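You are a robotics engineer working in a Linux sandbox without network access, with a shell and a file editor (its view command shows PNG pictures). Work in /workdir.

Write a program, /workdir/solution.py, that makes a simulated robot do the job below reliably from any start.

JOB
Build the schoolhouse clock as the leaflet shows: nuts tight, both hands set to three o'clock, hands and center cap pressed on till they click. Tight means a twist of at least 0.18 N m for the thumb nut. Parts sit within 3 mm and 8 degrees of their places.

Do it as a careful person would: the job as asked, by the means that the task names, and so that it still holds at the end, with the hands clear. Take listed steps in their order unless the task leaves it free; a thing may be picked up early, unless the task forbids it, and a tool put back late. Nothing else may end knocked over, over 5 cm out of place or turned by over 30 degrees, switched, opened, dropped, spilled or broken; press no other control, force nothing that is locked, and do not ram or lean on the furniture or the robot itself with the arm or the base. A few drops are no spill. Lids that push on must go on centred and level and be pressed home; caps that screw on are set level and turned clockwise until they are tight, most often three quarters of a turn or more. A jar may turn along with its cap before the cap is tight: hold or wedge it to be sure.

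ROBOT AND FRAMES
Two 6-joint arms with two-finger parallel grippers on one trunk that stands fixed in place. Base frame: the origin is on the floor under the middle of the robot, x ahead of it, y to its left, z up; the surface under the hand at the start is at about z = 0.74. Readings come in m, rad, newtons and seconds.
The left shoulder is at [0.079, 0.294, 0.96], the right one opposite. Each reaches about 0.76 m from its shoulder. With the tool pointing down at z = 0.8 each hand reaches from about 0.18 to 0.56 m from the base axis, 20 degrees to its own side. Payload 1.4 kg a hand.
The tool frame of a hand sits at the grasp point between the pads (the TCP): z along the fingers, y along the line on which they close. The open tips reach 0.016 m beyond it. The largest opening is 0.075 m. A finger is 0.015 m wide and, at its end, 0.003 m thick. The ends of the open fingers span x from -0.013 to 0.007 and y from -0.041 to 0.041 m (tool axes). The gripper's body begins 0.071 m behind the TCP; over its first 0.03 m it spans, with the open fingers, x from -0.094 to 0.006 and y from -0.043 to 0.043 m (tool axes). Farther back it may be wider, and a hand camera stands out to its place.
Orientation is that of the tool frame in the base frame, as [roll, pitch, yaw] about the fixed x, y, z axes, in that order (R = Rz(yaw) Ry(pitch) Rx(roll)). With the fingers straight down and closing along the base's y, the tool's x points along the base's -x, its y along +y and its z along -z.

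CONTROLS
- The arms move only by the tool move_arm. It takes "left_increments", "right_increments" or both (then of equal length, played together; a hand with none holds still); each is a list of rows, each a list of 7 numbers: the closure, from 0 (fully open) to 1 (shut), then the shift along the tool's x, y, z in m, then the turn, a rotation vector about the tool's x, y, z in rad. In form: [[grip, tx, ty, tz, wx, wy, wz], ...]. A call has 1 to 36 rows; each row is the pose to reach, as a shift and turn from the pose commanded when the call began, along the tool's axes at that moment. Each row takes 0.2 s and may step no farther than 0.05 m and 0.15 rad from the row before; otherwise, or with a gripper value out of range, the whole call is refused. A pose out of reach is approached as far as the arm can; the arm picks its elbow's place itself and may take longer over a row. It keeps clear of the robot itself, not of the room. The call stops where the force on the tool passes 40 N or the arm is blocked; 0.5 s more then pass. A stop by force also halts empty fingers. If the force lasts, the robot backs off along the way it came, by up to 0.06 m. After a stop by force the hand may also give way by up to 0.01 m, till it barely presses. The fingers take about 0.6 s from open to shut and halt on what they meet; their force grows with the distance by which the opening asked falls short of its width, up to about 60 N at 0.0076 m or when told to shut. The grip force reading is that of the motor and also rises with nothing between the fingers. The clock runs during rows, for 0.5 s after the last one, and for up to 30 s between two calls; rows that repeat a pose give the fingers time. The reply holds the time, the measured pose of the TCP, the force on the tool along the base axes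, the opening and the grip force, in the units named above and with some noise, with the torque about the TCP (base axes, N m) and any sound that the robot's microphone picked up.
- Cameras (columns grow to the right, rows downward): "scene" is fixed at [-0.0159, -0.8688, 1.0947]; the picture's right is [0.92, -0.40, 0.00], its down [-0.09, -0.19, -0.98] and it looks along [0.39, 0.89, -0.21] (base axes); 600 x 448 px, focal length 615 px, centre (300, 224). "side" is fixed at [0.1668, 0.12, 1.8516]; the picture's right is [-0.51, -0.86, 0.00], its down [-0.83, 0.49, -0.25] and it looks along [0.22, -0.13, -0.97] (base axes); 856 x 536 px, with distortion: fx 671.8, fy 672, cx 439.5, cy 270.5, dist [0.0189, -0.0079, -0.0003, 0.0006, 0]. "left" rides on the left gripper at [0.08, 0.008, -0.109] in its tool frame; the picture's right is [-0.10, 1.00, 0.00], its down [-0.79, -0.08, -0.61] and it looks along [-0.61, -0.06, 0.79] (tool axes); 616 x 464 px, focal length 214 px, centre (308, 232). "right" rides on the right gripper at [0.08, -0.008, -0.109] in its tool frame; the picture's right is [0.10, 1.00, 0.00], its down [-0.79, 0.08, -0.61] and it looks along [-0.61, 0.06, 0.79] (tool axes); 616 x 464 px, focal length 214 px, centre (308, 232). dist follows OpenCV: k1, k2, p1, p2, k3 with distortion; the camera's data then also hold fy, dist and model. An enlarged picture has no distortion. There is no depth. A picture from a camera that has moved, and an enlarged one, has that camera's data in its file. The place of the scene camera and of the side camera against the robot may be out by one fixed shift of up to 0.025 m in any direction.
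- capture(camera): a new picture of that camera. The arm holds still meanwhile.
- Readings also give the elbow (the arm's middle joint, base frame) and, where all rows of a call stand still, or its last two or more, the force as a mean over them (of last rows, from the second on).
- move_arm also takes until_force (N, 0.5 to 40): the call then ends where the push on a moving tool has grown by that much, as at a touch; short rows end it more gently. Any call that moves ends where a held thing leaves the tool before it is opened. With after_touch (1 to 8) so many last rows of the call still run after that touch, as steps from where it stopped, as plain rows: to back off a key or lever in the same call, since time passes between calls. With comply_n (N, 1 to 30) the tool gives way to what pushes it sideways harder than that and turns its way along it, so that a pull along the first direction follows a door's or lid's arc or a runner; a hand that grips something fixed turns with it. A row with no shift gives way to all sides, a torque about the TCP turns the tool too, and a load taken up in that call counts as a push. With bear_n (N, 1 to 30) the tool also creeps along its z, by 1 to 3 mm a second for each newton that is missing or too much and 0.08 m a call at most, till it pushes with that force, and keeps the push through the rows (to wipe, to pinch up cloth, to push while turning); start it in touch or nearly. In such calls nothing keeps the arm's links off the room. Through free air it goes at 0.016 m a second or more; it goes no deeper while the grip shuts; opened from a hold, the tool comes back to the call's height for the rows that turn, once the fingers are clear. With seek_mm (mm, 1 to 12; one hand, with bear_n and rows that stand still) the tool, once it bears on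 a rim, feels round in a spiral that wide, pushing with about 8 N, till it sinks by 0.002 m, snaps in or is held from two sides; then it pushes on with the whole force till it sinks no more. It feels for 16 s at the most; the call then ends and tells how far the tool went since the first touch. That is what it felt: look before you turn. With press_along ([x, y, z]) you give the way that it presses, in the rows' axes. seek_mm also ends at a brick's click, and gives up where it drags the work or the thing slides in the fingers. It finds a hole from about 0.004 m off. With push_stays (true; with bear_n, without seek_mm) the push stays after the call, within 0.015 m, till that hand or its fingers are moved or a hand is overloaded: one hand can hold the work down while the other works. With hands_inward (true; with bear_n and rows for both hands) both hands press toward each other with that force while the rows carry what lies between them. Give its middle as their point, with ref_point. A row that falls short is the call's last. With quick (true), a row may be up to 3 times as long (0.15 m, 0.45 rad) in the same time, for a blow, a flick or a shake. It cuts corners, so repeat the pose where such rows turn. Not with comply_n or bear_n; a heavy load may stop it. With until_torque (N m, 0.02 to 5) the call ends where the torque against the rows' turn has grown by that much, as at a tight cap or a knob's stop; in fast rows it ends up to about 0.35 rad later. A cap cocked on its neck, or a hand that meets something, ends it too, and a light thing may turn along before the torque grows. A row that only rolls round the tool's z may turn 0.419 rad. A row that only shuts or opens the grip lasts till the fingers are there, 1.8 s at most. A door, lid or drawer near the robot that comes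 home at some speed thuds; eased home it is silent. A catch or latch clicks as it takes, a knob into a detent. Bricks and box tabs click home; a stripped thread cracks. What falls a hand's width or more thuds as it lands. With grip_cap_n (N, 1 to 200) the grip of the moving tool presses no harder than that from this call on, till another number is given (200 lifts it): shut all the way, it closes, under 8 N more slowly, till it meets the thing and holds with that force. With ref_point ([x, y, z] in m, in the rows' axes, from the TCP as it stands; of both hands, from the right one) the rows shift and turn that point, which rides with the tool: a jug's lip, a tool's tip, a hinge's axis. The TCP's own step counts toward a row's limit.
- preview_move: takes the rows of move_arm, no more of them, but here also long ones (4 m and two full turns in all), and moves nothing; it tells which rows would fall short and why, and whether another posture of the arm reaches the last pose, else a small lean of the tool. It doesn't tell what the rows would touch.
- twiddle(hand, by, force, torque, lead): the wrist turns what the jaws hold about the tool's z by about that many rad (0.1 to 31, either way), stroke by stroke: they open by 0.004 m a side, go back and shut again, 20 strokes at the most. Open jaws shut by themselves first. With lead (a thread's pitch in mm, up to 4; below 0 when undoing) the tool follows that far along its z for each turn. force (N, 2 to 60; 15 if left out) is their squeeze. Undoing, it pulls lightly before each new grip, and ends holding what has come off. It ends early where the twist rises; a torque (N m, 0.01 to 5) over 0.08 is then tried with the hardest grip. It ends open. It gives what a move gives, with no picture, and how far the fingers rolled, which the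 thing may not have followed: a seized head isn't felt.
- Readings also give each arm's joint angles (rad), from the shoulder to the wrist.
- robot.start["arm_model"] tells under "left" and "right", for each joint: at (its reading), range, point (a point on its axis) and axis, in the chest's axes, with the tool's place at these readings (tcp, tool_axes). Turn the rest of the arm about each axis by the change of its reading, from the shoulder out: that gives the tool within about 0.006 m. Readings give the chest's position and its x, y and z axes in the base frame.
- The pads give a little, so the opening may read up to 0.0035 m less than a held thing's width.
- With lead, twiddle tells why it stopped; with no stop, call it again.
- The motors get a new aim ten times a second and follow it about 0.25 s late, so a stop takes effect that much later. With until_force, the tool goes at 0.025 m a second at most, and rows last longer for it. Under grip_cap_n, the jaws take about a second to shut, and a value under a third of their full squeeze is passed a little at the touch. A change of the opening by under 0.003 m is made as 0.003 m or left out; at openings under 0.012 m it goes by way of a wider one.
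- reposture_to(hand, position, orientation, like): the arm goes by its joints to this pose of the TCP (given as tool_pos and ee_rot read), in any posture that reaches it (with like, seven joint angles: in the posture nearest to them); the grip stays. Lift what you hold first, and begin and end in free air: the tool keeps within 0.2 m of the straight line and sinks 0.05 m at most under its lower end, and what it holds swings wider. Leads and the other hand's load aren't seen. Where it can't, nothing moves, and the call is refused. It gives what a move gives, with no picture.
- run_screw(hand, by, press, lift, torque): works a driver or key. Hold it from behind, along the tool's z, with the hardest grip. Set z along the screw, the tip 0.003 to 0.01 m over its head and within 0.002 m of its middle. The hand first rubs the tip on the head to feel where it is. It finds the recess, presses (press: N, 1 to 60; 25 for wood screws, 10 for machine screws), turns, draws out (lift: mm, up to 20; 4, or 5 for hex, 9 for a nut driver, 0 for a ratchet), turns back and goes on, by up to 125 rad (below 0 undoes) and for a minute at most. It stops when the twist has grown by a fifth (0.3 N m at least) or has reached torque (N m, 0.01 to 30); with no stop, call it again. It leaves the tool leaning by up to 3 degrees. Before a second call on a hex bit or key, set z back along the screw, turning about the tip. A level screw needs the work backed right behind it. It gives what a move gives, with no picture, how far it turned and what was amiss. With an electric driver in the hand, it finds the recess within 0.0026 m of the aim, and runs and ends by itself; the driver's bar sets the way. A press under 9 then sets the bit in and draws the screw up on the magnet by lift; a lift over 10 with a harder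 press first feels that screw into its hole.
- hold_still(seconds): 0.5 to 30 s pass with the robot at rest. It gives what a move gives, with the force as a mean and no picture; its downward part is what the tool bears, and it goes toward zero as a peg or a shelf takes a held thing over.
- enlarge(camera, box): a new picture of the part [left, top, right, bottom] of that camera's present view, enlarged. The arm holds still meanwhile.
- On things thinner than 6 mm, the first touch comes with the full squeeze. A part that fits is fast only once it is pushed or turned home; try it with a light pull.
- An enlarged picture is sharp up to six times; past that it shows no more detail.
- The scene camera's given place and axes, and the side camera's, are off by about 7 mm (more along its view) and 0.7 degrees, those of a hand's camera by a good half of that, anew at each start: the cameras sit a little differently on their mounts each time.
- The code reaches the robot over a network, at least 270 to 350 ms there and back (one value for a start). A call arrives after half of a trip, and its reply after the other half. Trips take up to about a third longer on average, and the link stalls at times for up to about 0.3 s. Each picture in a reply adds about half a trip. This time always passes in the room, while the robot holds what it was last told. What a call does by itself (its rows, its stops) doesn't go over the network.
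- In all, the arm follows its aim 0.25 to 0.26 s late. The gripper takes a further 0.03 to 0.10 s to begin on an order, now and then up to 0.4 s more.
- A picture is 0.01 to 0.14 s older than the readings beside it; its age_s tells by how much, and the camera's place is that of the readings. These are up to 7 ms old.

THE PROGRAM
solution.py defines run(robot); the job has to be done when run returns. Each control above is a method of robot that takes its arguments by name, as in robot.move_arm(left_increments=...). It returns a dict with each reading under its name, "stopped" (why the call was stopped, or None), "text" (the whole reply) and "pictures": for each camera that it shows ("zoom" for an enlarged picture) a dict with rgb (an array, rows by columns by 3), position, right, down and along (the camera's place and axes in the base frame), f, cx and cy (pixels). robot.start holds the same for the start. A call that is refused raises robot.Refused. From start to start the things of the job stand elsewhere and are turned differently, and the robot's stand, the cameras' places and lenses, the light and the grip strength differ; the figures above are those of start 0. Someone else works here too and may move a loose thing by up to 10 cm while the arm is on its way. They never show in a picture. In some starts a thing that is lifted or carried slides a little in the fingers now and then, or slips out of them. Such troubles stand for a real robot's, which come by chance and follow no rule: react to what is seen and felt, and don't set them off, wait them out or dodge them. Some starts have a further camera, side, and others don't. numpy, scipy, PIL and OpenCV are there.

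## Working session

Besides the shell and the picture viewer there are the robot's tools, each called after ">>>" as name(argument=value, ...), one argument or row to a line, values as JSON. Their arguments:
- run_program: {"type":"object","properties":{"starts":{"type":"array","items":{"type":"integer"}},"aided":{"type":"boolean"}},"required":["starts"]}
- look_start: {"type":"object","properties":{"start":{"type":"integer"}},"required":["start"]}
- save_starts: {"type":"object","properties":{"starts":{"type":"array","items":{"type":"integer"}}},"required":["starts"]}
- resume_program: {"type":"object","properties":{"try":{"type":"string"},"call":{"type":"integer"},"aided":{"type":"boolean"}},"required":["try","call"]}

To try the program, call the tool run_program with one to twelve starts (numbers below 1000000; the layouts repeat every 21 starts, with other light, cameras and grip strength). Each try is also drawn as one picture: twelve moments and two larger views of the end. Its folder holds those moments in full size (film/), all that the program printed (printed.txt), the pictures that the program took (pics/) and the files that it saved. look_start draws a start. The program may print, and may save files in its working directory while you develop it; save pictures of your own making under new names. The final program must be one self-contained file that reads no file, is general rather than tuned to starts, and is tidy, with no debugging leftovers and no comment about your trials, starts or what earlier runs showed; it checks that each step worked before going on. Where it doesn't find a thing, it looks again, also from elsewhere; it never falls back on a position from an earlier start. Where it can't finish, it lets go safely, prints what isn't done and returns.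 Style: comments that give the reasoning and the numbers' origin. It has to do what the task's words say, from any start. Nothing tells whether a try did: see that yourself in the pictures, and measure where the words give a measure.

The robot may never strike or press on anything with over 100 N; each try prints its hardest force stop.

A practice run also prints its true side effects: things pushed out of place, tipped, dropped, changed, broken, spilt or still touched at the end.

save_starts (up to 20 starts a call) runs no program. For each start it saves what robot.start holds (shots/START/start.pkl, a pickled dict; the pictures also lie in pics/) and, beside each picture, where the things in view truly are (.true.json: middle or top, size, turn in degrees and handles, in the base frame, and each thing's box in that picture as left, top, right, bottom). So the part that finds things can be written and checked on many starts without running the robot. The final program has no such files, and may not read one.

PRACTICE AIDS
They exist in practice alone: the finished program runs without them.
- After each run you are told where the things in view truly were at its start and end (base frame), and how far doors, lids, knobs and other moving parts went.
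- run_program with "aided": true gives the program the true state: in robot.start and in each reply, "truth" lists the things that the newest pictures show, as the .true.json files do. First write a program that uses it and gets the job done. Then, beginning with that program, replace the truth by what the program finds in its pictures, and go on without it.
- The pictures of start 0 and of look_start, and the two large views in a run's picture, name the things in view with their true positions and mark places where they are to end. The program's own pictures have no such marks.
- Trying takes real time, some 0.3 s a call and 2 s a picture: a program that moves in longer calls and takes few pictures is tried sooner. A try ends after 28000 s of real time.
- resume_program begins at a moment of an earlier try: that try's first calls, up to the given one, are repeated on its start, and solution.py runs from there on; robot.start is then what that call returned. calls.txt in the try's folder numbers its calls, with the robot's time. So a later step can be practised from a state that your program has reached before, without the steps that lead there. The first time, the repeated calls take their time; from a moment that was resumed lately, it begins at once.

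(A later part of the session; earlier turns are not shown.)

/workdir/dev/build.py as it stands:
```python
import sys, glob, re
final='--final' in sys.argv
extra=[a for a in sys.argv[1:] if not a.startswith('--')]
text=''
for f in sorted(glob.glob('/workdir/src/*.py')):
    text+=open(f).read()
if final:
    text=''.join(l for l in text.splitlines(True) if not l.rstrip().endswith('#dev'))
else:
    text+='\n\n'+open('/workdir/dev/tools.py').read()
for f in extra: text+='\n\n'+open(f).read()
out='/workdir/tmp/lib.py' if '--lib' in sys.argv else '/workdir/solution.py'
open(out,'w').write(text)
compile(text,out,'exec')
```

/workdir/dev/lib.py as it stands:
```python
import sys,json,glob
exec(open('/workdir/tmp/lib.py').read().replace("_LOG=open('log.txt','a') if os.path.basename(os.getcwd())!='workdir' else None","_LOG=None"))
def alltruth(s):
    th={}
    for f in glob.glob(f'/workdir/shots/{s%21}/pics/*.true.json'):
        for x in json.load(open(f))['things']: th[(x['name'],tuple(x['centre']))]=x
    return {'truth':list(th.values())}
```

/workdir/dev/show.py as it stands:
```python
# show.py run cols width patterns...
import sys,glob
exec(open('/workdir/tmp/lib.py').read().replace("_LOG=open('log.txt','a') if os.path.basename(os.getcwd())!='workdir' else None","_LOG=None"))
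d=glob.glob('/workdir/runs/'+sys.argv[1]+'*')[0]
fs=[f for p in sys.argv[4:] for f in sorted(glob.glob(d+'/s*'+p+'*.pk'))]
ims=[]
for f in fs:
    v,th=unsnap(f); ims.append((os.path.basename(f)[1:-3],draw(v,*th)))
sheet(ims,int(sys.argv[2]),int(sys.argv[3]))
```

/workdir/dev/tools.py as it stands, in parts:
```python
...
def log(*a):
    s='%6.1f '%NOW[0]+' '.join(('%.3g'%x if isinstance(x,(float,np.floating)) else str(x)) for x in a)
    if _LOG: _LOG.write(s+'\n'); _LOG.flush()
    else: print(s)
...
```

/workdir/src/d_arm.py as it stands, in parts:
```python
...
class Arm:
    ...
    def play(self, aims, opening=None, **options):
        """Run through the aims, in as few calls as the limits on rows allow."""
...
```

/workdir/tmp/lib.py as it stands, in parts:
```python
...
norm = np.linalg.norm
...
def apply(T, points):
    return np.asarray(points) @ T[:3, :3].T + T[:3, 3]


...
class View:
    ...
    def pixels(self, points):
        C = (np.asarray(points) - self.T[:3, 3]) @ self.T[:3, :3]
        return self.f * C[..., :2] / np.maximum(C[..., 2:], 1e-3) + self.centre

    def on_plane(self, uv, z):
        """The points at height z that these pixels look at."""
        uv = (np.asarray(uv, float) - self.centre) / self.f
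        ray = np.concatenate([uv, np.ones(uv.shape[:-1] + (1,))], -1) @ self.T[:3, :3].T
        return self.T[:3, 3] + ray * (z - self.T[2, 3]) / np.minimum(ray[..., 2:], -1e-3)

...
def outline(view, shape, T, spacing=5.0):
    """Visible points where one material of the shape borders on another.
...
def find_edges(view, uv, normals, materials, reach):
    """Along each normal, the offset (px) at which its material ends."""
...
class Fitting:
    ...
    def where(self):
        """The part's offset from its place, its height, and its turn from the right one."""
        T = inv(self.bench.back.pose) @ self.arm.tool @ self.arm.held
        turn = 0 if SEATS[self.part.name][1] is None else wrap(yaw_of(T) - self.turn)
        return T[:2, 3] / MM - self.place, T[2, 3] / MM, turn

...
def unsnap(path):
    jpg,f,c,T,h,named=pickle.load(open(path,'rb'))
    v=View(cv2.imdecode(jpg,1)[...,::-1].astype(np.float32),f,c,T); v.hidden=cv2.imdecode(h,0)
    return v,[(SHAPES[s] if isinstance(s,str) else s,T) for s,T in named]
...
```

>>> run_program(
  starts=[12],
)

```text
start 12: the program ran to its end; ended at 34 s after 21 calls; force stops 0; side effects: none; picture: runs/035_start12/film.png
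truly, at the start (base frame, m): clock back middle [0.46, 0.066, 0.77], turned 85.0 degrees; minute gear middle [0.31, 0.107, 0.763], turned 84.0 degrees; double gear middle [0.26, 0.011, 0.747], turned 131.0 degrees; hour gear middle [0.527, -0.179, 0.755], turned -43.0 degrees; clock dial middle [0.403, 0.308, 0.746], turned 20.0 degrees; thumb nut middle [0.342, -0.076, 0.745], turned 39.0 degrees; thumb nut middle [0.564, -0.07, 0.745], turned 64.0 degrees; thumb nut middle [0.377, -0.19, 0.745], turned 69.0 degrees; short hour hand middle [0.284, -0.204, 0.744], turned 65.0 degrees; long minute hand middle [0.244, 0.332, 0.744], turned 4.0 degrees; center cap middle [0.507, -0.267, 0.745], turned 36.0 degrees; blue bead middle [0.315, -0.266, 0.748], turned -90.0 degrees; yellow bead middle [0.381, -0.266, 0.748], turned -90.0 degrees; red bead middle [0.447, -0.266, 0.748], turned -90.0 degrees; yellow bead middle [0.315, -0.332, 0.748], turned -90.0 degrees; blue bead middle [0.381, -0.332, 0.748], turned -90.0 degrees
truly, at the end (base frame, m): clock back middle [0.46, 0.066, 0.77], turned 85.0 degrees; minute gear middle [0.31, 0.107, 0.763], turned 84.0 degrees; double gear middle [0.26, 0.011, 0.747], turned 131.0 degrees; hour gear middle [0.527, -0.179, 0.755], turned -43.0 degrees; clock dial middle [0.403, 0.308, 0.746], turned 20.0 degrees; thumb nut middle [0.342, -0.076, 0.745], turned 39.0 degrees; thumb nut middle [0.564, -0.07, 0.745], turned 64.0 degrees; thumb nut middle [0.377, -0.19, 0.745], turned 69.0 degrees; short hour hand middle [0.284, -0.204, 0.744], turned 65.0 degrees; long minute hand middle [0.244, 0.332, 0.744], turned 4.0 degrees; center cap middle [0.507, -0.267, 0.745], turned 36.0 degrees; yellow bead middle [0.381, -0.266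, 0.748], turned -90.0 degrees; blue bead middle [0.315, -0.266, 0.748], turned -90.0 degrees; blue bead middle [0.381, -0.332, 0.748], turned -90.0 degrees; red bead middle [0.447, -0.266, 0.748], turned -90.0 degrees; yellow bead middle [0.315, -0.332, 0.748], turned -90.0 degrees
before [ 1.12  0.72  0.44 -0.03  3.76  1.14]
the right arm was stopped or fell short right hand out of reach, approached as far as the arm can: row 6 (row 6: the arm can't take that pose from this posture; short by 0.043 m and 0.0 rad)
astray [-0.37 -1.77  0.42 -6.09  4.02 -2.54]
 [-0.17 -0.33 -0.17  0.19 -2.01  0.97] 1.0
reset [ 1.35  0.19  0.09  0.33  3.   -5.  ]
reset [ 0.27  0.99  0.76  1.76 -0.74  0.89]
```

```bash
cd /workdir && python3 dev/build.py
```

```text
(no output)
```

>>> run_program(
  starts=[21,22,23,24,25,27],
)

```text
start 21: the program ran to its end; ended at 893 s after 522 calls; force stops 0; side effects: clock dial is still touched; picture: runs/036_start21/film.png
truly, at the start (base frame, m): clock back middle [0.471, 0.122, 0.77], turned -89.0 degrees; minute gear middle [0.479, -0.022, 0.763], turned 158.0 degrees; double gear middle [0.303, 0.034, 0.747], turned 21.0 degrees; hour gear middle [0.619, 0.174, 0.755], turned -10.0 degrees; clock dial middle [0.543, 0.323, 0.746], turned 75.0 degrees; thumb nut middle [0.309, -0.167, 0.745], turned 38.0 degrees; thumb nut middle [0.389, 0.0, 0.745], turned -154.0 degrees; thumb nut middle [0.555, 0.002, 0.745], turned -5.0 degrees; short hour hand middle [0.539, -0.092, 0.744], turned -137.0 degrees; long minute hand middle [0.316, 0.137, 0.744], turned 111.0 degrees; center cap middle [0.363, -0.1, 0.745], turned 81.0 degrees; blue bead middle [0.365, -0.216, 0.748], turned -90.0 degrees; yellow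 bead middle [0.431, -0.216, 0.748], turned -90.0 degrees; yellow bead middle [0.365, -0.282, 0.748], turned -90.0 degrees; blue bead middle [0.431, -0.282, 0.748], turned -90.0 degrees; red bead middle [0.497, -0.216, 0.748], turned -90.0 degrees
truly, at the end (base frame, m): clock back middle [0.366, 0.028, 0.77], turned -146.0 degrees; minute gear middle [0.354, 0.045, 0.771], turned -100.0 degrees; double gear middle [0.327, 0.027, 0.755], turned -40.0 degrees; hour gear middle [0.354, 0.045, 0.77], turned -128.0 degrees; clock dial middle [0.365, 0.03, 0.77], turned -146.0 degrees; thumb nut middle [0.307, -0.306, 0.745], turned 139.0 degrees; thumb nut middle [0.368, 0.124, 0.773], turned 150.0 degrees; thumb nut middle [0.555, 0.002, 0.745], turned -5.0 degrees; short hour hand middle [0.539, -0.092, 0.744], turned -137.0 degrees; long minute hand middle [0.332, 0.334, 0.744], turned -100.0 degrees; center cap middle [0.363, -0.1, 0.745], turned 81.0 degrees; yellow bead middle [0.365, -0.282, 0.748], turned -90.0 degrees; red bead middle [0.365, -0.348, 0.748], turned -90.0 degrees; blue bead middle [0.365, -0.216, 0.748], turned -90.0 degrees; blue bead middle [0.431, -0.282, 0.748], turned -90.0 degrees; green bead middle [0.431, -0.348, 0.748], turned -90.0 degrees
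trouble: 651 the fingers missed the nut
trouble: 821 the left arm was stopped or fell short
trouble: 875 the left arm was stopped or fell short
trouble: 880 the left arm was stopped or fell short
trouble: 883 the left arm was stopped or fell short
trouble: 886 the left arm was stopped or fell short
Given up: the left arm was stopped or fell short
Not done: nut, nut, hour hand, minute hand, cap

start 22: the program ran to its end; ended at 1612 s after 867 calls; force stops 1, the hardest at 40 N; side effects: none; picture: runs/036_start22/film.png
truly, at the start (base frame, m): clock back middle [0.587, 0.066, 0.77], turned -93.0 degrees; minute gear middle [0.354, 0.152, 0.763], turned -99.0 degrees; double gear middle [0.645, 0.292, 0.747], turned 170.0 degrees; hour gear middle [0.587, -0.139, 0.755], turned 84.0 degrees; clock dial middle [0.512, 0.335, 0.746], turned 0.0 degrees; thumb nut middle [0.38, -0.15, 0.745], turned -90.0 degrees; thumb nut middle [0.508, -0.097, 0.745], turned 68.0 degrees; thumb nut middle [0.435, 0.158, 0.745], turned -145.0 degrees; short hour hand middle [0.369, 0.075, 0.744], turned -65.0 degrees; long minute hand middle [0.377, 0.249, 0.744], turned 132.0 degrees; center cap middle [0.423, 0.054, 0.745], turned -152.0 degrees; blue bead middle [0.415, -0.216, 0.748], turned -90.0 degrees; yellow bead middle [0.481, -0.216, 0.748], turned -90.0 degrees; yellow bead middle [0.415, -0.282, 0.748], turned -90.0 degrees; blue bead middle [0.481, -0.282, 0.748], turned -90.0 degrees; red bead middle [0.547, -0.216, 0.748], turned -90.0 degrees
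truly, at the end (base frame, m): clock back middle [0.405, -0.08, 0.77], turned 134.0 degrees; minute gear middle [0.42, -0.065, 0.771], turned 163.0 degrees; double gear middle [0.397, -0.043, 0.755], turned -55.0 degrees; hour gear middle [0.42, -0.066, 0.77], turned 13.0 degrees; clock dial middle [0.405, -0.08, 0.77], turned 134.0 degrees; thumb nut middle [0.36, -0.124, 0.773], turned 161.0 degrees; thumb nut middle [0.42, 0.015, 0.773], turned 49.0 degrees; thumb nut middle [0.5, -0.066, 0.773], turned -31.0 degrees; short hour hand middle [0.411, -0.057, 0.781], turned 134.0 degrees; long minute hand middle [0.403, -0.082, 0.79], turned 134.0 degrees; center cap middle [0.42, -0.065, 0.8], turned 116.0 degrees; yellow bead middle [0.415, -0.282, 0.748], turned -90.0 degrees; red bead middle [0.415, -0.348, 0.748], turned -90.0 degrees; blue bead middle [0.415, -0.216, 0.748], turned -90.0 degrees; blue bead middle [0.481, -0.282, 0.748], turned -90.0 degrees; green bead middle [0.481, -0.348, 0.748], turned -90.0 degrees
trouble: 104 moved meanwhile: nut
trouble: 147 the nut is not where it was
trouble: 446 the right arm was stopped or fell short
trouble: 500 the left arm was stopped or fell short
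trouble: 506 the left arm was stopped or fell short
trouble: 511 the left arm was stopped or fell short
trouble: 1088 the nut is not where it was
trouble: 1336 the fingers missed the nut
The clock is built.

start 23: the program ran to its end; ended at 1304 s after 739 calls; force stops 0; side effects: none; picture: runs/036_start23/film.png
truly, at the start (base frame, m): clock back middle [0.515, 0.157, 0.77], turned -82.0 degrees; minute gear middle [0.384, 0.105, 0.763], turned 44.0 degrees; double gear middle [0.667, 0.094, 0.747], turned 84.0 degrees; hour gear middle [0.577, 0.01, 0.755], turned 66.0 degrees; clock dial middle [0.556, 0.395, 0.746], turned -38.0 degrees; thumb nut middle [0.436, -0.053, 0.745], turned -121.0 degrees; thumb nut middle [0.651, -0.168, 0.745], turned -154.0 degrees; thumb nut middle [0.429, 0.015, 0.745], turned -144.0 degrees; short hour hand middle [0.334, 0.09, 0.744], turned -95.0 degrees; long minute hand middle [0.384, 0.3, 0.744], turned 119.0 degrees; center cap middle [0.588, -0.085, 0.745], turned 102.0 degrees; blue bead middle [0.415, -0.166, 0.748], turned -90.0 degrees; yellow bead middle [0.415, -0.232, 0.748], turned -90.0 degrees; yellow bead middle [0.481, -0.166, 0.748], turned -90.0 degrees; blue bead middle [0.481, -0.232, 0.748], turned -90.0 degrees; red bead middle [0.415, -0.298, 0.748], turned -90.0 degrees
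truly, at the end (base frame, m): clock back middle [0.434, 0.093, 0.77], turned -54.0 degrees; minute gear middle [0.416, 0.081, 0.771], turned 83.0 degrees; double gear middle [0.435, 0.055, 0.755], turned -160.0 degrees; hour gear middle [0.416, 0.081, 0.77], turned -130.0 degrees; clock dial middle [0.432, 0.093, 0.77], turned -54.0 degrees; thumb nut middle [0.485, 0.13, 0.773], turned -36.0 degrees; thumb nut middle [0.404, 0.001, 0.773], turned -148.0 degrees; thumb nut middle [0.337, 0.094, 0.773], turned -84.0 degrees; short hour hand middle [0.424, 0.071, 0.781], turned -53.0 degrees; long minute hand middle [0.436, 0.094, 0.79], turned -54.0 degrees; center cap middle [0.588, -0.085, 0.745], turned 102.0 degrees; red bead middle [0.415, -0.298, 0.748], turned -90.0 degrees; yellow bead middle [0.415, -0.232, 0.748], turned -90.0 degrees; top bar middle [0.4, -0.45, 0.748], turned -90.0 degrees; blue bead middle [0.415, -0.166, 0.748], turned -90.0 degrees; green bead middle [0.481, -0.298, 0.748], turned -90.0 degrees
trouble: 1171 the hour hand is not where it was
trouble: 1280 the cap cannot be reached
trouble: 1291 the cap cannot be reached
trouble: 1294 the cap cannot be reached
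trouble: 1298 the cap cannot be reached
trouble: 1301 the cap cannot be reached
Given up: the cap cannot be reached
Not done: cap

start 24: the program ran to its end; ended at 337 s after 209 calls; force stops 0; side effects: clock dial is still touched; picture: runs/036_start24/film.png
truly, at the start (base frame, m): clock back middle [0.445, 0.134, 0.77], turned 0.0 degrees; minute gear middle [0.61, 0.045, 0.763], turned -128.0 degrees; double gear middle [0.557, -0.025, 0.747], turned 71.0 degrees; hour gear middle [0.537, -0.128, 0.755], turned -82.0 degrees; clock dial middle [0.591, 0.338, 0.746], turned -98.0 degrees; thumb nut middle [0.579, 0.106, 0.745], turned -43.0 degrees; thumb nut middle [0.453, -0.031, 0.745], turned -159.0 degrees; thumb nut middle [0.432, -0.105, 0.745], turned 120.0 degrees; short hour hand middle [0.665, -0.118, 0.744], turned -131.0 degrees; long minute hand middle [0.376, 0.344, 0.744], turned -29.0 degrees; center cap middle [0.582, 0.21, 0.745], turned 62.0 degrees; blue bead middle [0.415, -0.216, 0.748], turned -90.0 degrees; yellow bead middle [0.481, -0.216, 0.748], turned -90.0 degrees; yellow bead middle [0.415, -0.282, 0.748], turned -90.0 degrees; blue bead middle [0.481, -0.282, 0.748], turned -90.0 degrees; red bead middle [0.547, -0.216, 0.748], turned -90.0 degrees
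truly, at the end (base frame, m): clock back middle [0.379, 0.1, 0.77], turned 69.0 degrees; minute gear middle [0.399, 0.093, 0.771], turned -140.0 degrees; double gear middle [0.411, 0.123, 0.755], turned 103.0 degrees; hour gear middle [0.399, 0.092, 0.77], turned -18.0 degrees; clock dial middle [0.24, 0.28, 0.983], turned 164.0 degrees; thumb nut middle [0.579, 0.106, 0.745], turned -43.0 degrees; thumb nut middle [0.453, -0.031, 0.745], turned -159.0 degrees; thumb nut middle [0.432, -0.105, 0.745], turned 120.0 degrees; short hour hand middle [0.665, -0.118, 0.744], turned -131.0 degrees; long minute hand middle [0.376, 0.344, 0.744], turned -29.0 degrees; center cap middle [0.582, 0.21, 0.745], turned 62.0 degrees; yellow bead middle [0.415, -0.282, 0.748], turned -90.0 degrees; red bead middle [0.415, -0.348, 0.748], turned -90.0 degrees; blue bead middle [0.415, -0.216, 0.748], turned -90.0 degrees; blue bead middle [0.481, -0.282, 0.748], turned -90.0 degrees; green bead middle [0.481, -0.348, 0.748], turned -90.0 degrees
trouble: 312 there is no clear way
trouble: 323 there is no place to set the dial down
trouble: 326 there is no place to set the dial down
trouble: 330 there is no place to set the dial down
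trouble: 333 there is no place to set the dial down
Given up: there is no place to set the dial down
Not done: dial, nut, nut, nut, hour hand, minute hand, cap

start 25: the program ran to its end; ended at 589 s after 357 calls; force stops 0; side effects: none; picture: runs/036_start25/film.png
truly, at the start (base frame, m): clock back middle [0.424, 0.138, 0.77], turned 92.0 degrees; minute gear middle [0.523, 0.009, 0.763], turned -160.0 degrees; double gear middle [0.522, -0.063, 0.747], turned 160.0 degrees; hour gear middle [0.632, 0.161, 0.755], turned -81.0 degrees; clock dial middle [0.558, 0.333, 0.746], turned -88.0 degrees; thumb nut middle [0.378, -0.099, 0.745], turned 9.0 degrees; thumb nut middle [0.331, -0.001, 0.745], turned 10.0 degrees; thumb nut middle [0.386, 0.008, 0.745], turned 97.0 degrees; short hour hand middle [0.331, -0.184, 0.744], turned 157.0 degrees; long minute hand middle [0.388, 0.383, 0.744], turned -37.0 degrees; center cap middle [0.598, 0.076, 0.745], turned -136.0 degrees; top bar middle [0.4, -0.5, 0.748], turned -90.0 degrees; red bead middle [0.415, -0.348, 0.748], turned -90.0 degrees; middle beam middle [0.465, -0.5, 0.746], turned -90.0 degrees; yellow bead middle [0.415, -0.282, 0.748], turned -90.0 degrees; green bead middle [0.481, -0.348, 0.748], turned -90.0 degrees
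truly, at the end (base frame, m): clock back middle [0.387, 0.09, 0.77], turned 121.0 degrees; minute gear middle [0.405, 0.101, 0.771], turned -160.0 degrees; double gear middle [0.388, 0.129, 0.755], turned 155.0 degrees; hour gear middle [0.406, 0.102, 0.77], turned -76.0 degrees; clock dial middle [0.388, 0.091, 0.77], turned 121.0 degrees; thumb nut middle [0.378, -0.099, 0.745], turned 9.0 degrees; thumb nut middle [0.331, -0.001, 0.745], turned 10.0 degrees; thumb nut middle [0.424, 0.18, 0.773], turned 102.0 degrees; short hour hand middle [0.331, -0.184, 0.744], turned 157.0 degrees; long minute hand middle [0.388, 0.383, 0.744], turned -37.0 degrees; center cap middle [0.598, 0.076, 0.745], turned -136.0 degrees; blue bead middle [0.415, -0.216, 0.748], turned -90.0 degrees; yellow bead middle [0.481, -0.216, 0.748], turned -90.0 degrees; red bead middle [0.547, -0.216, 0.748], turned -90.0 degrees; yellow bead middle [0.415, -0.282, 0.748], turned -90.0 degrees; blue bead middle [0.481, -0.282, 0.748], turned -90.0 degrees
trouble: 228 moved meanwhile: cap
trouble: 576 there is no clear way
trouble: 581 there is no clear way
trouble: 583 there is no clear way
trouble: 585 there is no clear way
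trouble: 587 there is no clear way
Given up: there is no clear way
Not done: nut, nut, hour hand, minute hand, cap

start 27: the program ran to its end; ended at 368 s after 231 calls; force stops 0; side effects: none; picture: runs/036_start27/film.png
truly, at the start (base frame, m): clock back middle [0.481, 0.02, 0.77], turned -90.0 degrees; minute gear middle [0.465, -0.24, 0.763], turned 10.0 degrees; double gear middle [0.565, -0.152, 0.747], turned -42.0 degrees; hour gear middle [0.57, -0.251, 0.755], turned -105.0 degrees; clock dial middle [0.537, 0.223, 0.746], turned 174.0 degrees; thumb nut middle [0.467, -0.135, 0.745], turned 85.0 degrees; thumb nut middle [0.352, -0.081, 0.745], turned 47.0 degrees; thumb nut middle [0.405, -0.198, 0.745], turned -10.0 degrees; short hour hand middle [0.34, -0.004, 0.744], turned -159.0 degrees; long minute hand middle [0.401, 0.166, 0.744], turned 27.0 degrees; center cap middle [0.621, -0.047, 0.745], turned -170.0 degrees; yellow bead middle [0.431, -0.316, 0.748], turned -90.0 degrees; blue bead middle [0.365, -0.316, 0.748], turned -90.0 degrees; blue bead middle [0.431, -0.382, 0.748], turned -90.0 degrees; yellow bead middle [0.365, -0.382, 0.748], turned -90.0 degrees; red bead middle [0.497, -0.316, 0.748], turned -90.0 degrees
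truly, at the end (base frame, m): clock back middle [0.378, -0.073, 0.77], turned -150.0 degrees; minute gear middle [0.368, -0.054, 0.771], turned 103.0 degrees; double gear middle [0.34, -0.071, 0.755], turned -41.0 degrees; hour gear middle [0.57, -0.251, 0.755], turned -105.0 degrees; clock dial middle [0.537, 0.223, 0.746], turned 174.0 degrees; thumb nut middle [0.467, -0.135, 0.745], turned 85.0 degrees; thumb nut middle [0.348, -0.202, 0.745], turned 31.0 degrees; thumb nut middle [0.405, -0.198, 0.745], turned -10.0 degrees; short hour hand middle [0.486, -0.188, 0.744], turned -127.0 degrees; long minute hand middle [0.401, 0.166, 0.744], turned 27.0 degrees; center cap middle [0.621, -0.047, 0.745], turned -170.0 degrees; blue bead middle [0.365, -0.316, 0.748], turned -90.0 degrees; yellow bead middle [0.365, -0.382, 0.748], turned -90.0 degrees; yellow bead middle [0.431, -0.316, 0.748], turned -90.0 degrees; red bead middle [0.365, -0.448, 0.748], turned -90.0 degrees; blue bead middle [0.431, -0.382, 0.748], turned -90.0 degrees
trouble: 129 moved meanwhile: minute gear, nut
trouble: 185 moved meanwhile: cap
trouble: 206 moved meanwhile: nut
trouble: 339 the hour gear is not where it was
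trouble: 358 the hour gear cannot be reached
trouble: 362 there is no clear way
trouble: 364 there is no clear way
trouble: 366 there is no clear way
Given up: there is no clear way
Not done: dial, hour gear, nut, nut, nut, hour hand, minute hand, cap
```

```bash
cd /workdir
cat > dev/tr.sh <<'E'
#!/bin/bash
# tr.sh RUNDIR T0 T1 : log between two times
awk -v a=$2 -v b=$3 '$1>=a && $1<=b' /workdir/runs/$1/log.txt | grep -v -e tipped | tr -s ' ' | cut -c1-${4:-140}
E
cat > dev/said.sh <<'E'
#!/bin/bash
grep -h -e "out of reach" -e "stopped" -e "heard" -e "leant" -e "left the" /workdir/runs/$1/play.txt | python3 -c "
import sys
for l in sys.stdin:
    a,b=l.split('|',1); print(a[:28],';'.join(x for x in b.split(' ; ') if not x.strip().startswith(('time_s','left_','right_','chest','left joints','right joints','stops so')))[:230].strip())"
E
chmod +x dev/*.sh; dev/said.sh 036_start21; dev/tr.sh 036_start21 640 660; echo; dev/tr.sh 036_start21 800 895
```

```text
 820.9 play left n=9 {}  left hand out of reach, approached as far as the arm can: row 8 (row 8: the arm would meet the robot's body; short by 0.01 m and 0.035 rad)
 875.0 play left n=10 {}  left hand out of reach, approached as far as the arm can: row 9 (row 9: the arm would meet the robot's body; short by 0.011 m and 0.035 rad)
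 879.5 play left n=6 {}  left hand out of reach, approached as far as the arm can: row 1 (row 1: the arm would meet the robot's body; short by 0.015 m and 0.017 rad)
 882.8 play left n=7 {}  left hand out of reach, approached as far as the arm can: row 1 (row 1: the arm would meet the robot's body; short by 0.011 m and 0.0 rad)
 885.9 play left n=7 {}  left hand out of reach, approached as far as the arm can: row 1 (row 1: the arm would meet the robot's body; short by 0.011 m and 0.0 rad)
 888.0 play left n=7 {}  left hand out of reach, approached as far as the arm can: row 1 (row 1: the arm would meet the robot's body; short by 0.011 m and 0.0 rad)
 890.1 play left n=36 {}  left hand out of reach, approached as far as the arm can: row 1 (row 1: the arm would meet the robot's body; short by 0.004 m and 0.0 rad)
 893.2 play right n=11 {}  heard: thud;stopped in row 9 (right hand): the held thing left the tool; the commanded pose is now the measured one
 642.4 clock 0.772 [ 373.01 55.53 739.97 2.15 -2.27 -102.94]
 645.6 close in [-35.47 -6.01 2.68]
 648.0 close in [-24.05 2.02 1.69]
 650.1 close in [-23.15 2.03 1.4 ]
 651.3 grip nut 0
 651.3 TROUBLE the fingers missed the nut

 801.4 locate nut 0.763 [ 306.9 -163.89 740.58 0. 0.03 2.82] moved [-0.56 0.02 0.44]
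 803.7 close in [-1.08 -0.79 -0.41]
 805.0 grip nut 24.9
 806.4 load nut 0.806 24.9 change [-0.65 -0.38 -0.19 -0.01 0.01 -0.01] in tool [-0.68 0. 18.77]
 806.4 go right 1 2 [ 220. -300. 1000. 0. 180. 0.]
 810.7 go left 1 0.414 [340.96 86.45 807.82 -32.88 148.66 -67.06]
 816.0 clock 0.777 [ 361.28 35.2 741.69 0.08 -0.2 -146.42]
 817.8 clock 0.766 [ 362.15 36.24 741.92 0.09 -0.14 -146.26]
 820.9 TROUBLE the left arm was stopped or fell short
 826.5 go left 1 2 [ 220. 300. 1000. 0. 180. 0.]
 832.2 PUT nut [ 306. -306. 740. 0. 0. 0.]
 832.2 go right 1 5 [ 305.49 -306.3 783.77 46.52 -173.6 0.11]
 838.4 load nut 0.793 24.9 change [-0.02 0.01 0.02 -0.01 0.01 1.06] in tool [-0.67 0.02 18.75]
 846.0 locate nut 0.737 [ 304.21 -306.29 739.85 -0.03 0.03 -1.14] moved [-0.56 -0.65 -0.15]
 846.0 NUT 1 32.3
 846.0 PLAN nut pick 1.24e-06 seat 0 direct 1.24e-06 staged inf
 846.0 PICK nut right 0 0
 846.0 go right 1 2 [ 304.21 -306.29 789.85 1.79 179.99 0. ]
 848.8 locate nut 0.758 [ 304.16 -306.46 739.49 -0.01 0.02 0.55] moved [-0.06 -0.17 -0.36]
 851.1 locate nut 0.745 [ 304.32 -306.31 739.67 0. 0.06 -2.45] moved [0.16 0.15 0.18]
 853.4 close in [-1.28 -1. 0.41]
 854.7 grip nut 24.9
 856.2 load nut 0.777 24.9 change [ 0.42 0.08 0.37 0. 0.01 -0.59] in tool [-1.76 0.07 19.03]
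 856.2 go right 1 2 [ 220. -300. 1000. 0. 180. 0.]
 860.3 go left 3 2 [354.09 85.14 807.93 126.39 37.28 12.88]
 869.8 clock 0.701 [ 349.38 47.46 742.53 -1.12 0.48 -145.66]
 871.8 clock 0.7 [ 350.56 47.88 742.11 -0.77 0.02 -145.38]
 875.0 TROUBLE the left arm was stopped or fell short
 879.5 TROUBLE the left arm was stopped or fell short
 882.8 TROUBLE the left arm was stopped or fell short
 885.9 TROUBLE the left arm was stopped or fell short
 889.1 go left 3 0.734 [ 220. 300. 1000. 0. 180. 0.]
 890.1 PUT nut [ 306. -306. 740. 0. 0. 0.]
 890.1 go right 1 5 [ 304.32 -306.03 784.04 -0. -179.76 0.15]
```

```bash
cd /workdir && for d in runs/036_*; do echo $d $(ls -l --time-style=+%T $d/cp-1.pkl $d/cp3.pkl $d/log.txt 2>/dev/null| awk '{print $6}'); done; nproc; dev/tr.sh 036_start21 560 645 | cut -c1-110 | tail -42
```

```text
runs/036_start21 21:42:11 21:48:58 22:18:37
runs/036_start22 21:42:14 21:48:34 23:02:27
runs/036_start23 21:42:35 21:49:02 22:51:16
runs/036_start24 21:42:19 21:47:39 21:48:51
runs/036_start25 21:42:14 21:46:51 22:05:34
runs/036_start27 21:42:33 21:48:10
2
 561.4 close in [-0.21 -0.02 1.2 ]
 562.7 grip nut 24.3
 569.3 twist 4 0 0.02 lag 12.1 [-0.3, -0.1, 0.2] 
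 575.8 close in [0.1 0.27 0.22]
 577.6 grip nut 24.6
 580.6 twist 5 18 0.12 lag 17.8 [-0.1, -0.6, 0.6] 
 582.5 twist 5 15 0.14 lag 20.9 [-2.1, -1.1, -0.6] 
 584.3 twist 5 12 0.12 lag 24.9 [0.9, -1.8, -0.3] 
 586.1 twist 5 9 0.17 lag 20.7 [-2.3, 0.0, 1.1] 
 588.0 twist 5 6 0.16 lag 19.9 [-0.1, 0.6, -0.3] 
 589.8 twist 5 3 0.14 lag 21.7 [-0.1, -0.8, 0.2] 
 591.7 twist 5 0 0.15 lag 26.8 [0.5, -1.6, 2.8] 
 596.9 clock 0.777 [362.18 48.58 740.3 1.52 -2.26 -98.73]
 598.7 close in [0.9 0.04 2.36]
 600.0 close in [ 0.61 -0.27 2.16]
 601.2 close in [ 0.61 -0.37 2.16]
 602.4 grip nut 24.9
 604.3 twist 6 24 0.08 lag 17.7 [-1.5, 0.0, -0.1] 
 607.3 twist 6 15 0.08 lag 19.4 [-0.1, -0.2, 2.3] 
 610.4 twist 6 6 0.1 lag 29.3 [-1.7, 0.2, 1.8] 
 612.2 twist 6 3 0.15 lag 28.5 [-1.1, 1.3, 3.0] 
 614.1 twist 6 0 0.14 lag 26.2 [-1.6, -2.1, 4.3] 
 619.3 clock 0.731 [363.84 50.13 740.25 1.79 -2.64 -98.87]
 621.3 close in [-5.43 -8.8 2.86]
 622.8 close in [-4.25 -7.08 2.37]
 624.3 close in [-1.09 -4.33 2.5 ]
 625.5 grip nut 24.9
 627.4 twist 7 24 0.02 lag 14.2 [-1.2, -1.3, 1.8] 
 630.4 twist 7 15 0.09 lag 22.5 [-0.3, -2.3, 3.9] 
 633.5 twist 7 6 0.11 lag 22.1 [-0.2, -3.2, 3.1] 
 635.4 twist 7 3 0.05 lag 16.2 [-2.8, -2.7, 5.4] 
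 637.2 twist 7 0 0.11 lag 19.9 [-2.2, -2.3, 4.0] 
 642.4 clock 0.772 [ 373.01 55.53 739.97 2.15 -2.27 -102.94]
```

```bash
cd /workdir && for s in 22 23; do ls -l --time-style=+%s runs/036_start$s/s*.pk | awk '{n=split($7,a,"/"); t=substr(a[n],2,4)+0; if (t>=nx) {if(t0) printf("%d@%dmin:%.2f ", t, ($6-s0)/60, (t-t0)/($6-r0)); else s0=$6; t0=t; r0=$6; nx=t+90}}'; echo; done; dev/tr.sh 036_start21 395 562 | grep -v 'close in' | cut -c1-110 | tail -42
```

```text
104@1min:0.82 198@3min:0.88 296@6min:0.66 393@9min:0.51 485@12min:0.45 583@16min:0.44 743@26min:0.26 837@31min:0.32 930@39min:0.20 1036@48min:0.20 1131@51min:0.45 1263@61min:0.24 1361@68min:0.22 1457@76min:0.22 1551@80min:0.39 
103@1min:0.85 198@3min:0.79 291@6min:0.68 383@9min:0.48 492@16min:0.24 591@24min:0.22 683@27min:0.47 830@39min:0.21 920@45min:0.25 1036@53min:0.22 1138@64min:0.17 1230@68min:0.37 
 428.6 clock 0.866 [348.73 43.43 741.67 -0.07 0.11 -87.85]
 431.8 HOLD [ 3.93 -6.35 -0.24 0.93 0.43 0.74] [-0.1, -0.7, 16.8]
 431.8 go left 1 2 [ 288.45 97.1 809.99 95.66 -152.3 -0.12]
 436.5 clock 0.751 [353.02 38.67 740.1 1.48 -1.32 -88.52]
 436.5 load nut 0.747 24.9 change [-0.07 0.03 0.11 0.01 0. 1.04] in tool [-1.73 -0.06 18.06]
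 441.1 at [ 0.19 -1.25] 40 0 push 0 [1.9, -1.5, -0.3] 
 441.1 clock 0.683 [352.43 40.3 740.71 1.32 -1.31 -88.78]
 441.1 load nut 0.663 24.9 change [ 0.29 -0.27 1.42 -0.01 0. -2.56] in tool [-2.13 -0.05 16.64]
 445.1 at [1.45 0.2 ] 37.6 0 push 2 [-1.7, 1.0, 5.7] 
 447.6 at [1.18 0.47] 37.6 0 push 2 [-1.8, -0.1, 6.3] 
 450.0 at [1.37 0.27] 37.5 0 push 2 [-1.8, 1.3, 6.6] 
 452.4 at [1.3 0.24] 37.6 0 push 2 [-0.8, 0.7, 4.8] 
 452.4 clock 0.688 [353.45 41.09 739.92 1.44 -1.4 -88.95]
 452.4 load nut 0.634 24.6 change [ 0.51 -0.29 -0.94 0. -0. 1.04] in tool [-2.7 0.07 17.58]
 456.5 at [ 1.26 -0.22] 37.6 0 push 2 [0.1, -1.2, 8.0] 
 458.9 at [ 1.42 -0.38] 37.6 0 push 2 [1.7, -1.1, 9.1] 
 461.4 at [ 1.4 -0.65] 37.6 0 push 2 [-0.2, 0.5, 5.8] 
 463.8 at [ 1.05 -0.38] 37.5 0 push 2 [-1.4, 0.4, 6.1] 
 463.8 clock 0.671 [353.78 41.82 739.73 1.58 -1.44 -88.95]
 463.8 load nut 0.634 24.6 change [-0.13 0.09 0.25 0. -0. 0.71] in tool [-2.54 0.05 17.34]
 467.8 at [ 1.71 -0.4 ] 38.1 0 push 2 [1.0, -1.5, 5.8] 
 470.3 at [ 1.97 -0.85] 37.9 0 push 2 [-1.6, 0.1, 6.0] 
 472.7 at [ 2.28 -0.91] 38.1 0 push 2 [1.4, -1.2, 8.1] 
 475.2 at [ 1.74 -0.66] 37.9 0 push 2 [-0.7, -1.2, 5.8] 
 482.1 at [ 2.27 -1.07] 37.5 0 push 1.5 [0.0, -2.0, 6.9] 
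 483.7 at [ 2.19 -1.74] 38.4 0 push 0 [2.8, -3.1, -4.4] 
 483.7 STARTED? [ 1.74 -0.66] 37.5 38.4
 484.9 at [ 2.7 -1.73] 37.8 0 push 0 [0.6, -1.4, 1.7] 
 489.7 clock 0.698 [353.3 41.2 740.61 1.51 -1.41 -89.08]
 495.2 grip nut 24.3
 501.8 twist 0 0 0.2 lag 39.5 [-1.3, -1.6, 3.7] 
 506.5 clock 0.686 [354.07 42.13 740.68 1.36 -1.36 -89.58]
 511.7 grip nut 24.6
 513.6 twist 1 24 0.05 lag 10.7 [-0.1, -2.1, 0.3] 
 519.6 twist 1 0 0.11 lag 20.3 [-1.1, -1.6, 1.6] 
 524.8 clock 0.663 [363.97 49.93 742.59 0.91 -0.3 -95.49]
 531.6 grip nut 24.9
 533.4 twist 2 24 0 lag 6.99 [-1.7, 0.6, 0.4] 
 539.5 twist 2 0 0.04 lag 12.1 [0.9, 2.3, -0.3] 
 547.7 grip nut 24.3
 554.4 twist 3 0 0.08 lag 15.6 [0.5, -0.4, 0.5] 
 559.6 clock 0.779 [361.75 48.23 741.44 1.05 -1.33 -98.72]
```

```bash
cd /workdir && python3 dev/build.py --lib && python3 dev/show.py 036_start21 2 600 0428*clock 0436*clock 0596*clock 0642*clock
```

```text
(no output)
```

View /workdir/tmp/m.png

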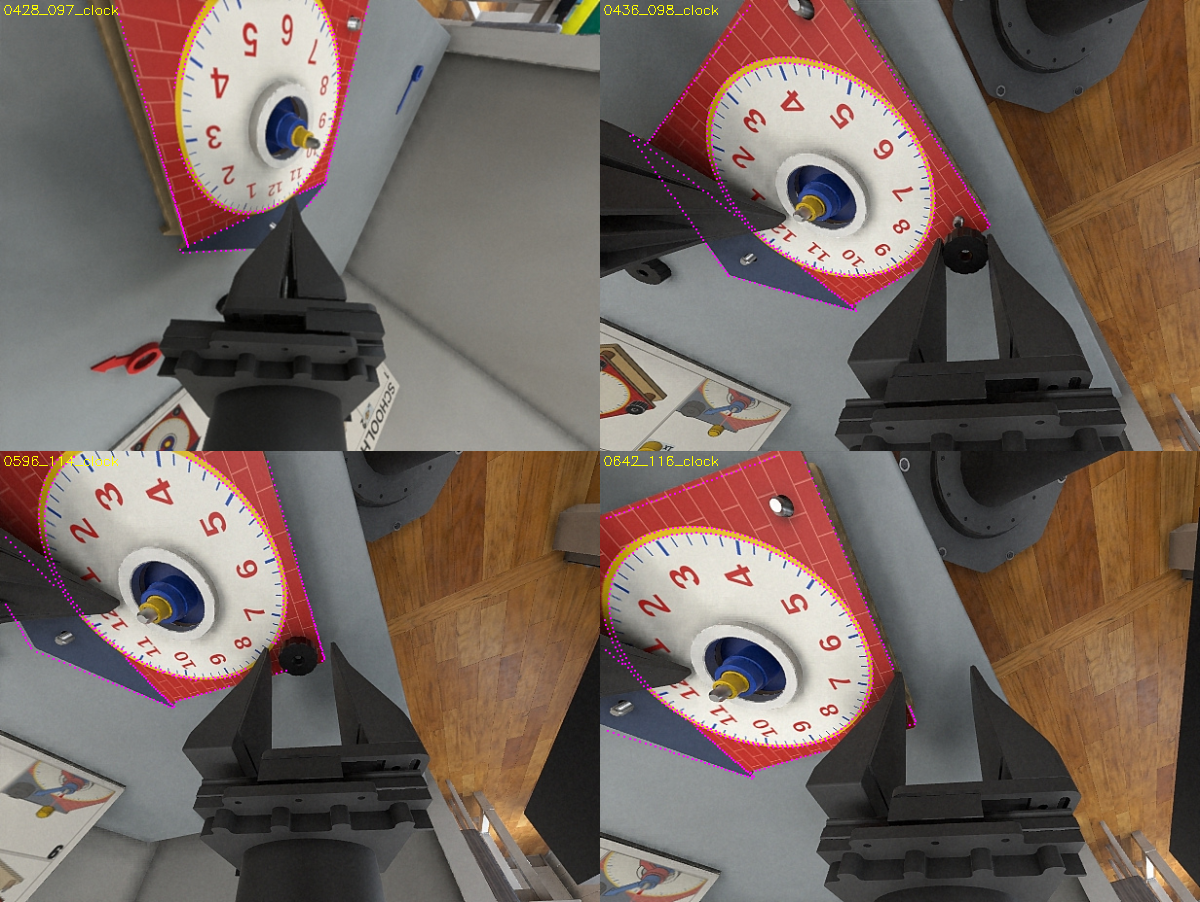

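```bash
cd /workdir && cat > /tmp/a.py <<'E'
import re,sys,numpy as np
from scipy.spatial.transform import Rotation as R
for s in sys.argv[1:]:
    out=[]
    for l in open('/workdir/runs/%s/log.txt'%s):
        w=l.replace('[',' ').replace(']',' ').split()
        if len(w)>8 and w[1]=='clock':
            z=R.from_rotvec(np.radians([float(x) for x in w[6:9]])).as_matrix()[:2,2]
            out.append('%d:%.0f,%.0f'%(float(w[0]),z[0]*1e3,z[1]*1e3))
        if len(w)>1 and w[1]=='HOLD': out.append('\n  HOLD(%s %s %s)'%tuple(w[2:5]))
        if len(w)>1 and w[1]=='flaws': print(l.strip()[:130])
        if len(w)>1 and w[1]=='NUT': out.append('N'+'/'.join(w[2:]))
    print(s,' '.join(out[14:]))
E
python3 /tmp/a.py 036_start21 036_start22 036_start23 036_start25
```

```text
34.1 flaws [ -0.   -23.02  -5.05  26.82  45.91  43.13  39.01  16.78 152.44  31.47] 0.563
86.8 flaws [  0.25 -18.21   5.5   -1.88  24.87  11.71  25.86  11.52 125.29  28.81] 0.573
036_start21 428:2,-0 
  HOLD(3.93 -6.35 -0.24) 436:-31,-2 441:-29,-0 452:-32,-1 463:-34,-2 489:-32,-1 506:-30,-0 524:-14,-6 559:-26,5 596:-40,11 619:-47,13 642:-47,7 N2.24/14.6 Nturned/2.35/37.5 677:-1,-4 679:10,3 
  HOLD(7.93 -2.65 -1.12) 685:-7,18 692:-7,8 713:-7,4 731:-7,4 745:-31,18 759:-7,6 761:-7,7 773:-5,7 Ninf/37.5 Nturned/1.83/38.1 777:-7,8 779:-8,8 791:-5,10 816:-2,2 817:-2,1 N1/32.3 869:16,-2 871:10,3
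33.9 flaws [  0.08 -32.37   7.32  -7.82   8.14   1.09  38.07  22.58 129.3    9.22] 0.731
84.3 flaws [-21.36 -17.63  10.82  39.81  -1.45  29.39  22.2   21.48 136.84   4.43] 0.761
036_start22 427:-2,10 
  HOLD(2.15 8.75 -1.22) 438:4,-3 442:6,-7 N0.538/42.6 N0.538/42.5 553:-7,12 555:-6,14 
  HOLD(-0.09 8.84 -1.01) 566:5,-4 571:6,-8 583:9,-9 605:2,-2 668:3,-3 743:5,-3 784:7,-4 796:9,-4 N1.06/26.1 827:-5,5 829:-4,-0 
  HOLD(3.44 -5.48 1.19) 837:-6,1 842:-11,3 866:-9,7 898:-7,8 930:-4,7 1000:-4,6 1036:6,9 1050:-8,17 Ninf/26.1 Nturned/2.16/30.3 1064:-1,-4 1066:0,-8 1080:-3,-4 N0.801/30.3 1159:-5,1 1160:-7,2 
  HOLD(4.87 -4.89 0.36) 1169:-9,2 1173:1,-9 1197:11,-37 1263:19,-51 1331:22,-62 N1.73/29 1361:-1,1 1363:-2,5 
  HOLD(3.97 -6.34 -0.14) 1370:-3,7 1377:3,-24 1416:9,-47 1431:17,-38 1444:4,-18 1446:-3,-5 1475:-3,-4 1481:-4,-4 1505:-3,-3 1529:-7,8 1533:-11,12 1551:-8,11 1581:-10,-3 1585:-7,-6 1600:-9,-5 1603:-5,-8 1605:-5,-9 1605:-5,-10
34.4 flaws [  0.12 -30.07   7.48  47.52   3.85  10.53  43.04  16.2  142.97  23.97] 0.848
85.5 flaws [ 49.66 -28.84   2.13 -68.75  -2.91 104.32  41.79  15.71 124.33  43.19] 0.788
036_start23 401:-4,-4 
  HOLD(1.01 -5.5 0.75) 409:5,-6 413:6,-7 434:4,-6 492:4,-7 555:5,-6 591:5,-4 604:-24,19 Ninf/36.2 Nturned/1.87/43.2 620:-10,6 622:-11,5 635:-8,-3 669:2,-1 671:3,-1 
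  HOLD(1.94 8.98 -0.97) 679:-9,2 683:-18,7 702:-19,9 719:-20,11 765:-22,11 830:-23,13 869:-22,12 884:-13,-0 N1.99/26.7 Nturned/2.27/30.2 942:14,-11 944:17,-16 
  HOLD(5.76 7.98 1.33) 954:2,-6 959:1,-6 977:1,-5 1036:-1,-4 1103:0,-4 1138:0,-7 1151:1,-6 1164:-5,1 1166:-5,4 1186:-3,2 1188:-4,3 1206:-4,2 1212:-4,2 1230:-5,2 1257:0,1 1263:-0,0 1280:0,1
32.2 flaws [  0.1  -26.16   0.54  41.    42.04  -3.25  46.    12.13 166.93   6.1 ] 0.782
82.4 flaws [ 48.76 -37.22  10.84 -98.02   3.14 -38.41  45.08   9.35 114.71  38.98] 0.895
036_start25 354:-14,7 
  HOLD(2.29 6.97 -1.33) 362:5,-7 366:10,-9 377:5,-11 395:4,-11 452:3,-12 520:2,-11 557:2,-10 568:5,-15 N1.44/33.3
```

```bash
cd /workdir && python3 dev/show.py 036_start22 2 560 1263*clock 1331*clock && cp tmp/m.png tmp/m1.png && ls runs/036_start22/film runs/036_start21/film | tr '\n' ' '; dev/tr.sh 036_start22 1255 1340 100 | grep -v twist | head -30
```

```text
runs/036_start21/film: 00_0s.png 01_39s.png 02_65s.png 03_106s.png 04_148s.png 05_206s.png 06_288s.png 07_358s.png 08_495s.png 09_685s.png 10_765s.png 11_893s.png  runs/036_start22/film: 00_0s.png 01_49s.png 02_89s.png 03_151s.png 04_243s.png 05_402s.png 06_556s.png 07_762s.png 08_940s.png 09_1159s.png 10_1361s.png 11_1612s.png 1263.8 clock 0.833 [406.69 -72.33 744.77 2.7 -3.02 137.69]
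1265.6 close in [-1.88 1.07 -1.81]
1266.9 close in [ 0.14 -0.35 0.08]
1268.1 grip nut 24.9
1281.4 close in [-0.15 -0.45 -0.42]
1282.7 grip nut 25.1
1298.6 close in [0.74 0.24 1.46]
1299.9 grip nut 24.9
1315.7 close in [ 0.15 -0.16 -0.61]
1317.5 grip nut 24.6
1331.4 clock 0.828 [408.3 -73.06 744.91 3.19 -3.63 135.91]
1333.2 close in [-0.14 -0.92 1.88]
1334.5 close in [ 0.18 -0.23 1.98]
1335.8 grip nut 0
1335.8 TROUBLE the fingers missed the nut
```

View /workdir/tmp/m1.png

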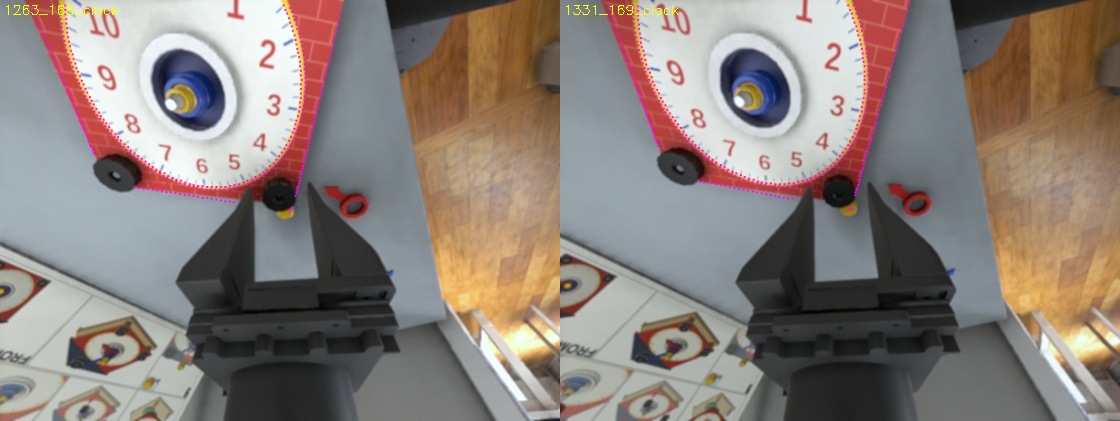

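```bash
cd /workdir && cat dev/lib.py && cat > /tmp/a.py <<'E'
exec(open('/workdir/dev/lib.py').read())
import glob
def seg(P,m):
    x,y=P[:,0]*1e3,P[:,1]*1e3
    s=np.where(m=='yellow',6,np.where(m=='white',7,np.where(m=='roof',np.where(y<63,5,np.where(x<0,3,4)),np.where(y<-72,2,np.where(y>62,5,np.where(x<0,0,1))))))
    return s
print('           left right bottom roofL roofR base yellow white')
for s in (21,22,23,25):
    acc=[[] for _ in range(8)]; n=0
    for f in sorted(glob.glob('/workdir/runs/036_start%d/s*clock.pk'%s)):
        v,((shape,T),)=unsnap(f)
        if shape[0][1]!='red' or np.hypot(*T[:2,2])>0.012: continue
        P,nn,m=outline(v,shape,T); uv=v.pixels(apply(T,P)); off,found=find_edges(v,uv,nn,m,8)
        a=v.on_plane(uv,apply(T,P)[:,2].mean()); b=v.on_plane(uv+nn,apply(T,P)[:,2].mean()); k=norm(a-b,axis=1)*1e3
        S=seg(P,m); n+=1
        for j in range(8):
            if (S==j).sum()>20: acc[j].append((np.median((off*k)[(S==j)&found]) if ((S==j)&found).any() else np.nan,((np.abs(off)<1.5)&found)[S==j].mean()))
    print(s,n,' '.join('%5.2f±%.2f(%.2f)'%(np.nanmedian(np.array(a)[:,0]),np.nanstd(np.array(a)[:,0]),np.mean(np.array(a)[:,1])) if a else '-' for a in acc))
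E
python3 /tmp/a.py
```

```text
import sys,json,glob
exec(open('/workdir/tmp/lib.py').read().replace("_LOG=open('log.txt','a') if os.path.basename(os.getcwd())!='workdir' else None","_LOG=None"))
def alltruth(s):
    th={}
    for f in glob.glob(f'/workdir/shots/{s%21}/pics/*.true.json'):
        for x in json.load(open(f))['things']: th[(x['name'],tuple(x['centre']))]=x
    return {'truth':list(th.values())}
           left right bottom roofL roofR base yellow white
21 17  0.01±0.34(1.00)  0.04±0.04(1.00) -0.03±0.50(0.96) -0.14±0.20(0.95) -0.13±0.21(0.90) -0.04±0.11(0.92)  0.14±0.19(0.59)  0.08±0.29(0.62)
22 41  0.11±0.31(0.97)  0.05±0.10(0.99) -0.11±0.16(0.95) -0.00±0.08(0.98) -0.01±0.22(0.94)  0.01±0.15(0.86) -0.09±0.32(0.62) -0.26±0.43(0.61)
23 31  0.07±0.19(1.00)  0.02±0.06(0.99) -0.02±0.05(0.99) -0.10±0.09(0.96) -0.03±0.09(0.96) -0.07±0.12(0.88)  0.06±0.27(0.47) -0.05±0.36(0.65)
25 6 -0.00±0.03(1.00)  0.20±0.08(1.00) -0.06±0.02(0.99) - -0.04±0.04(0.95) -0.02±0.01(0.89)  0.02±0.08(0.78) -0.14±0.10(0.82)
```

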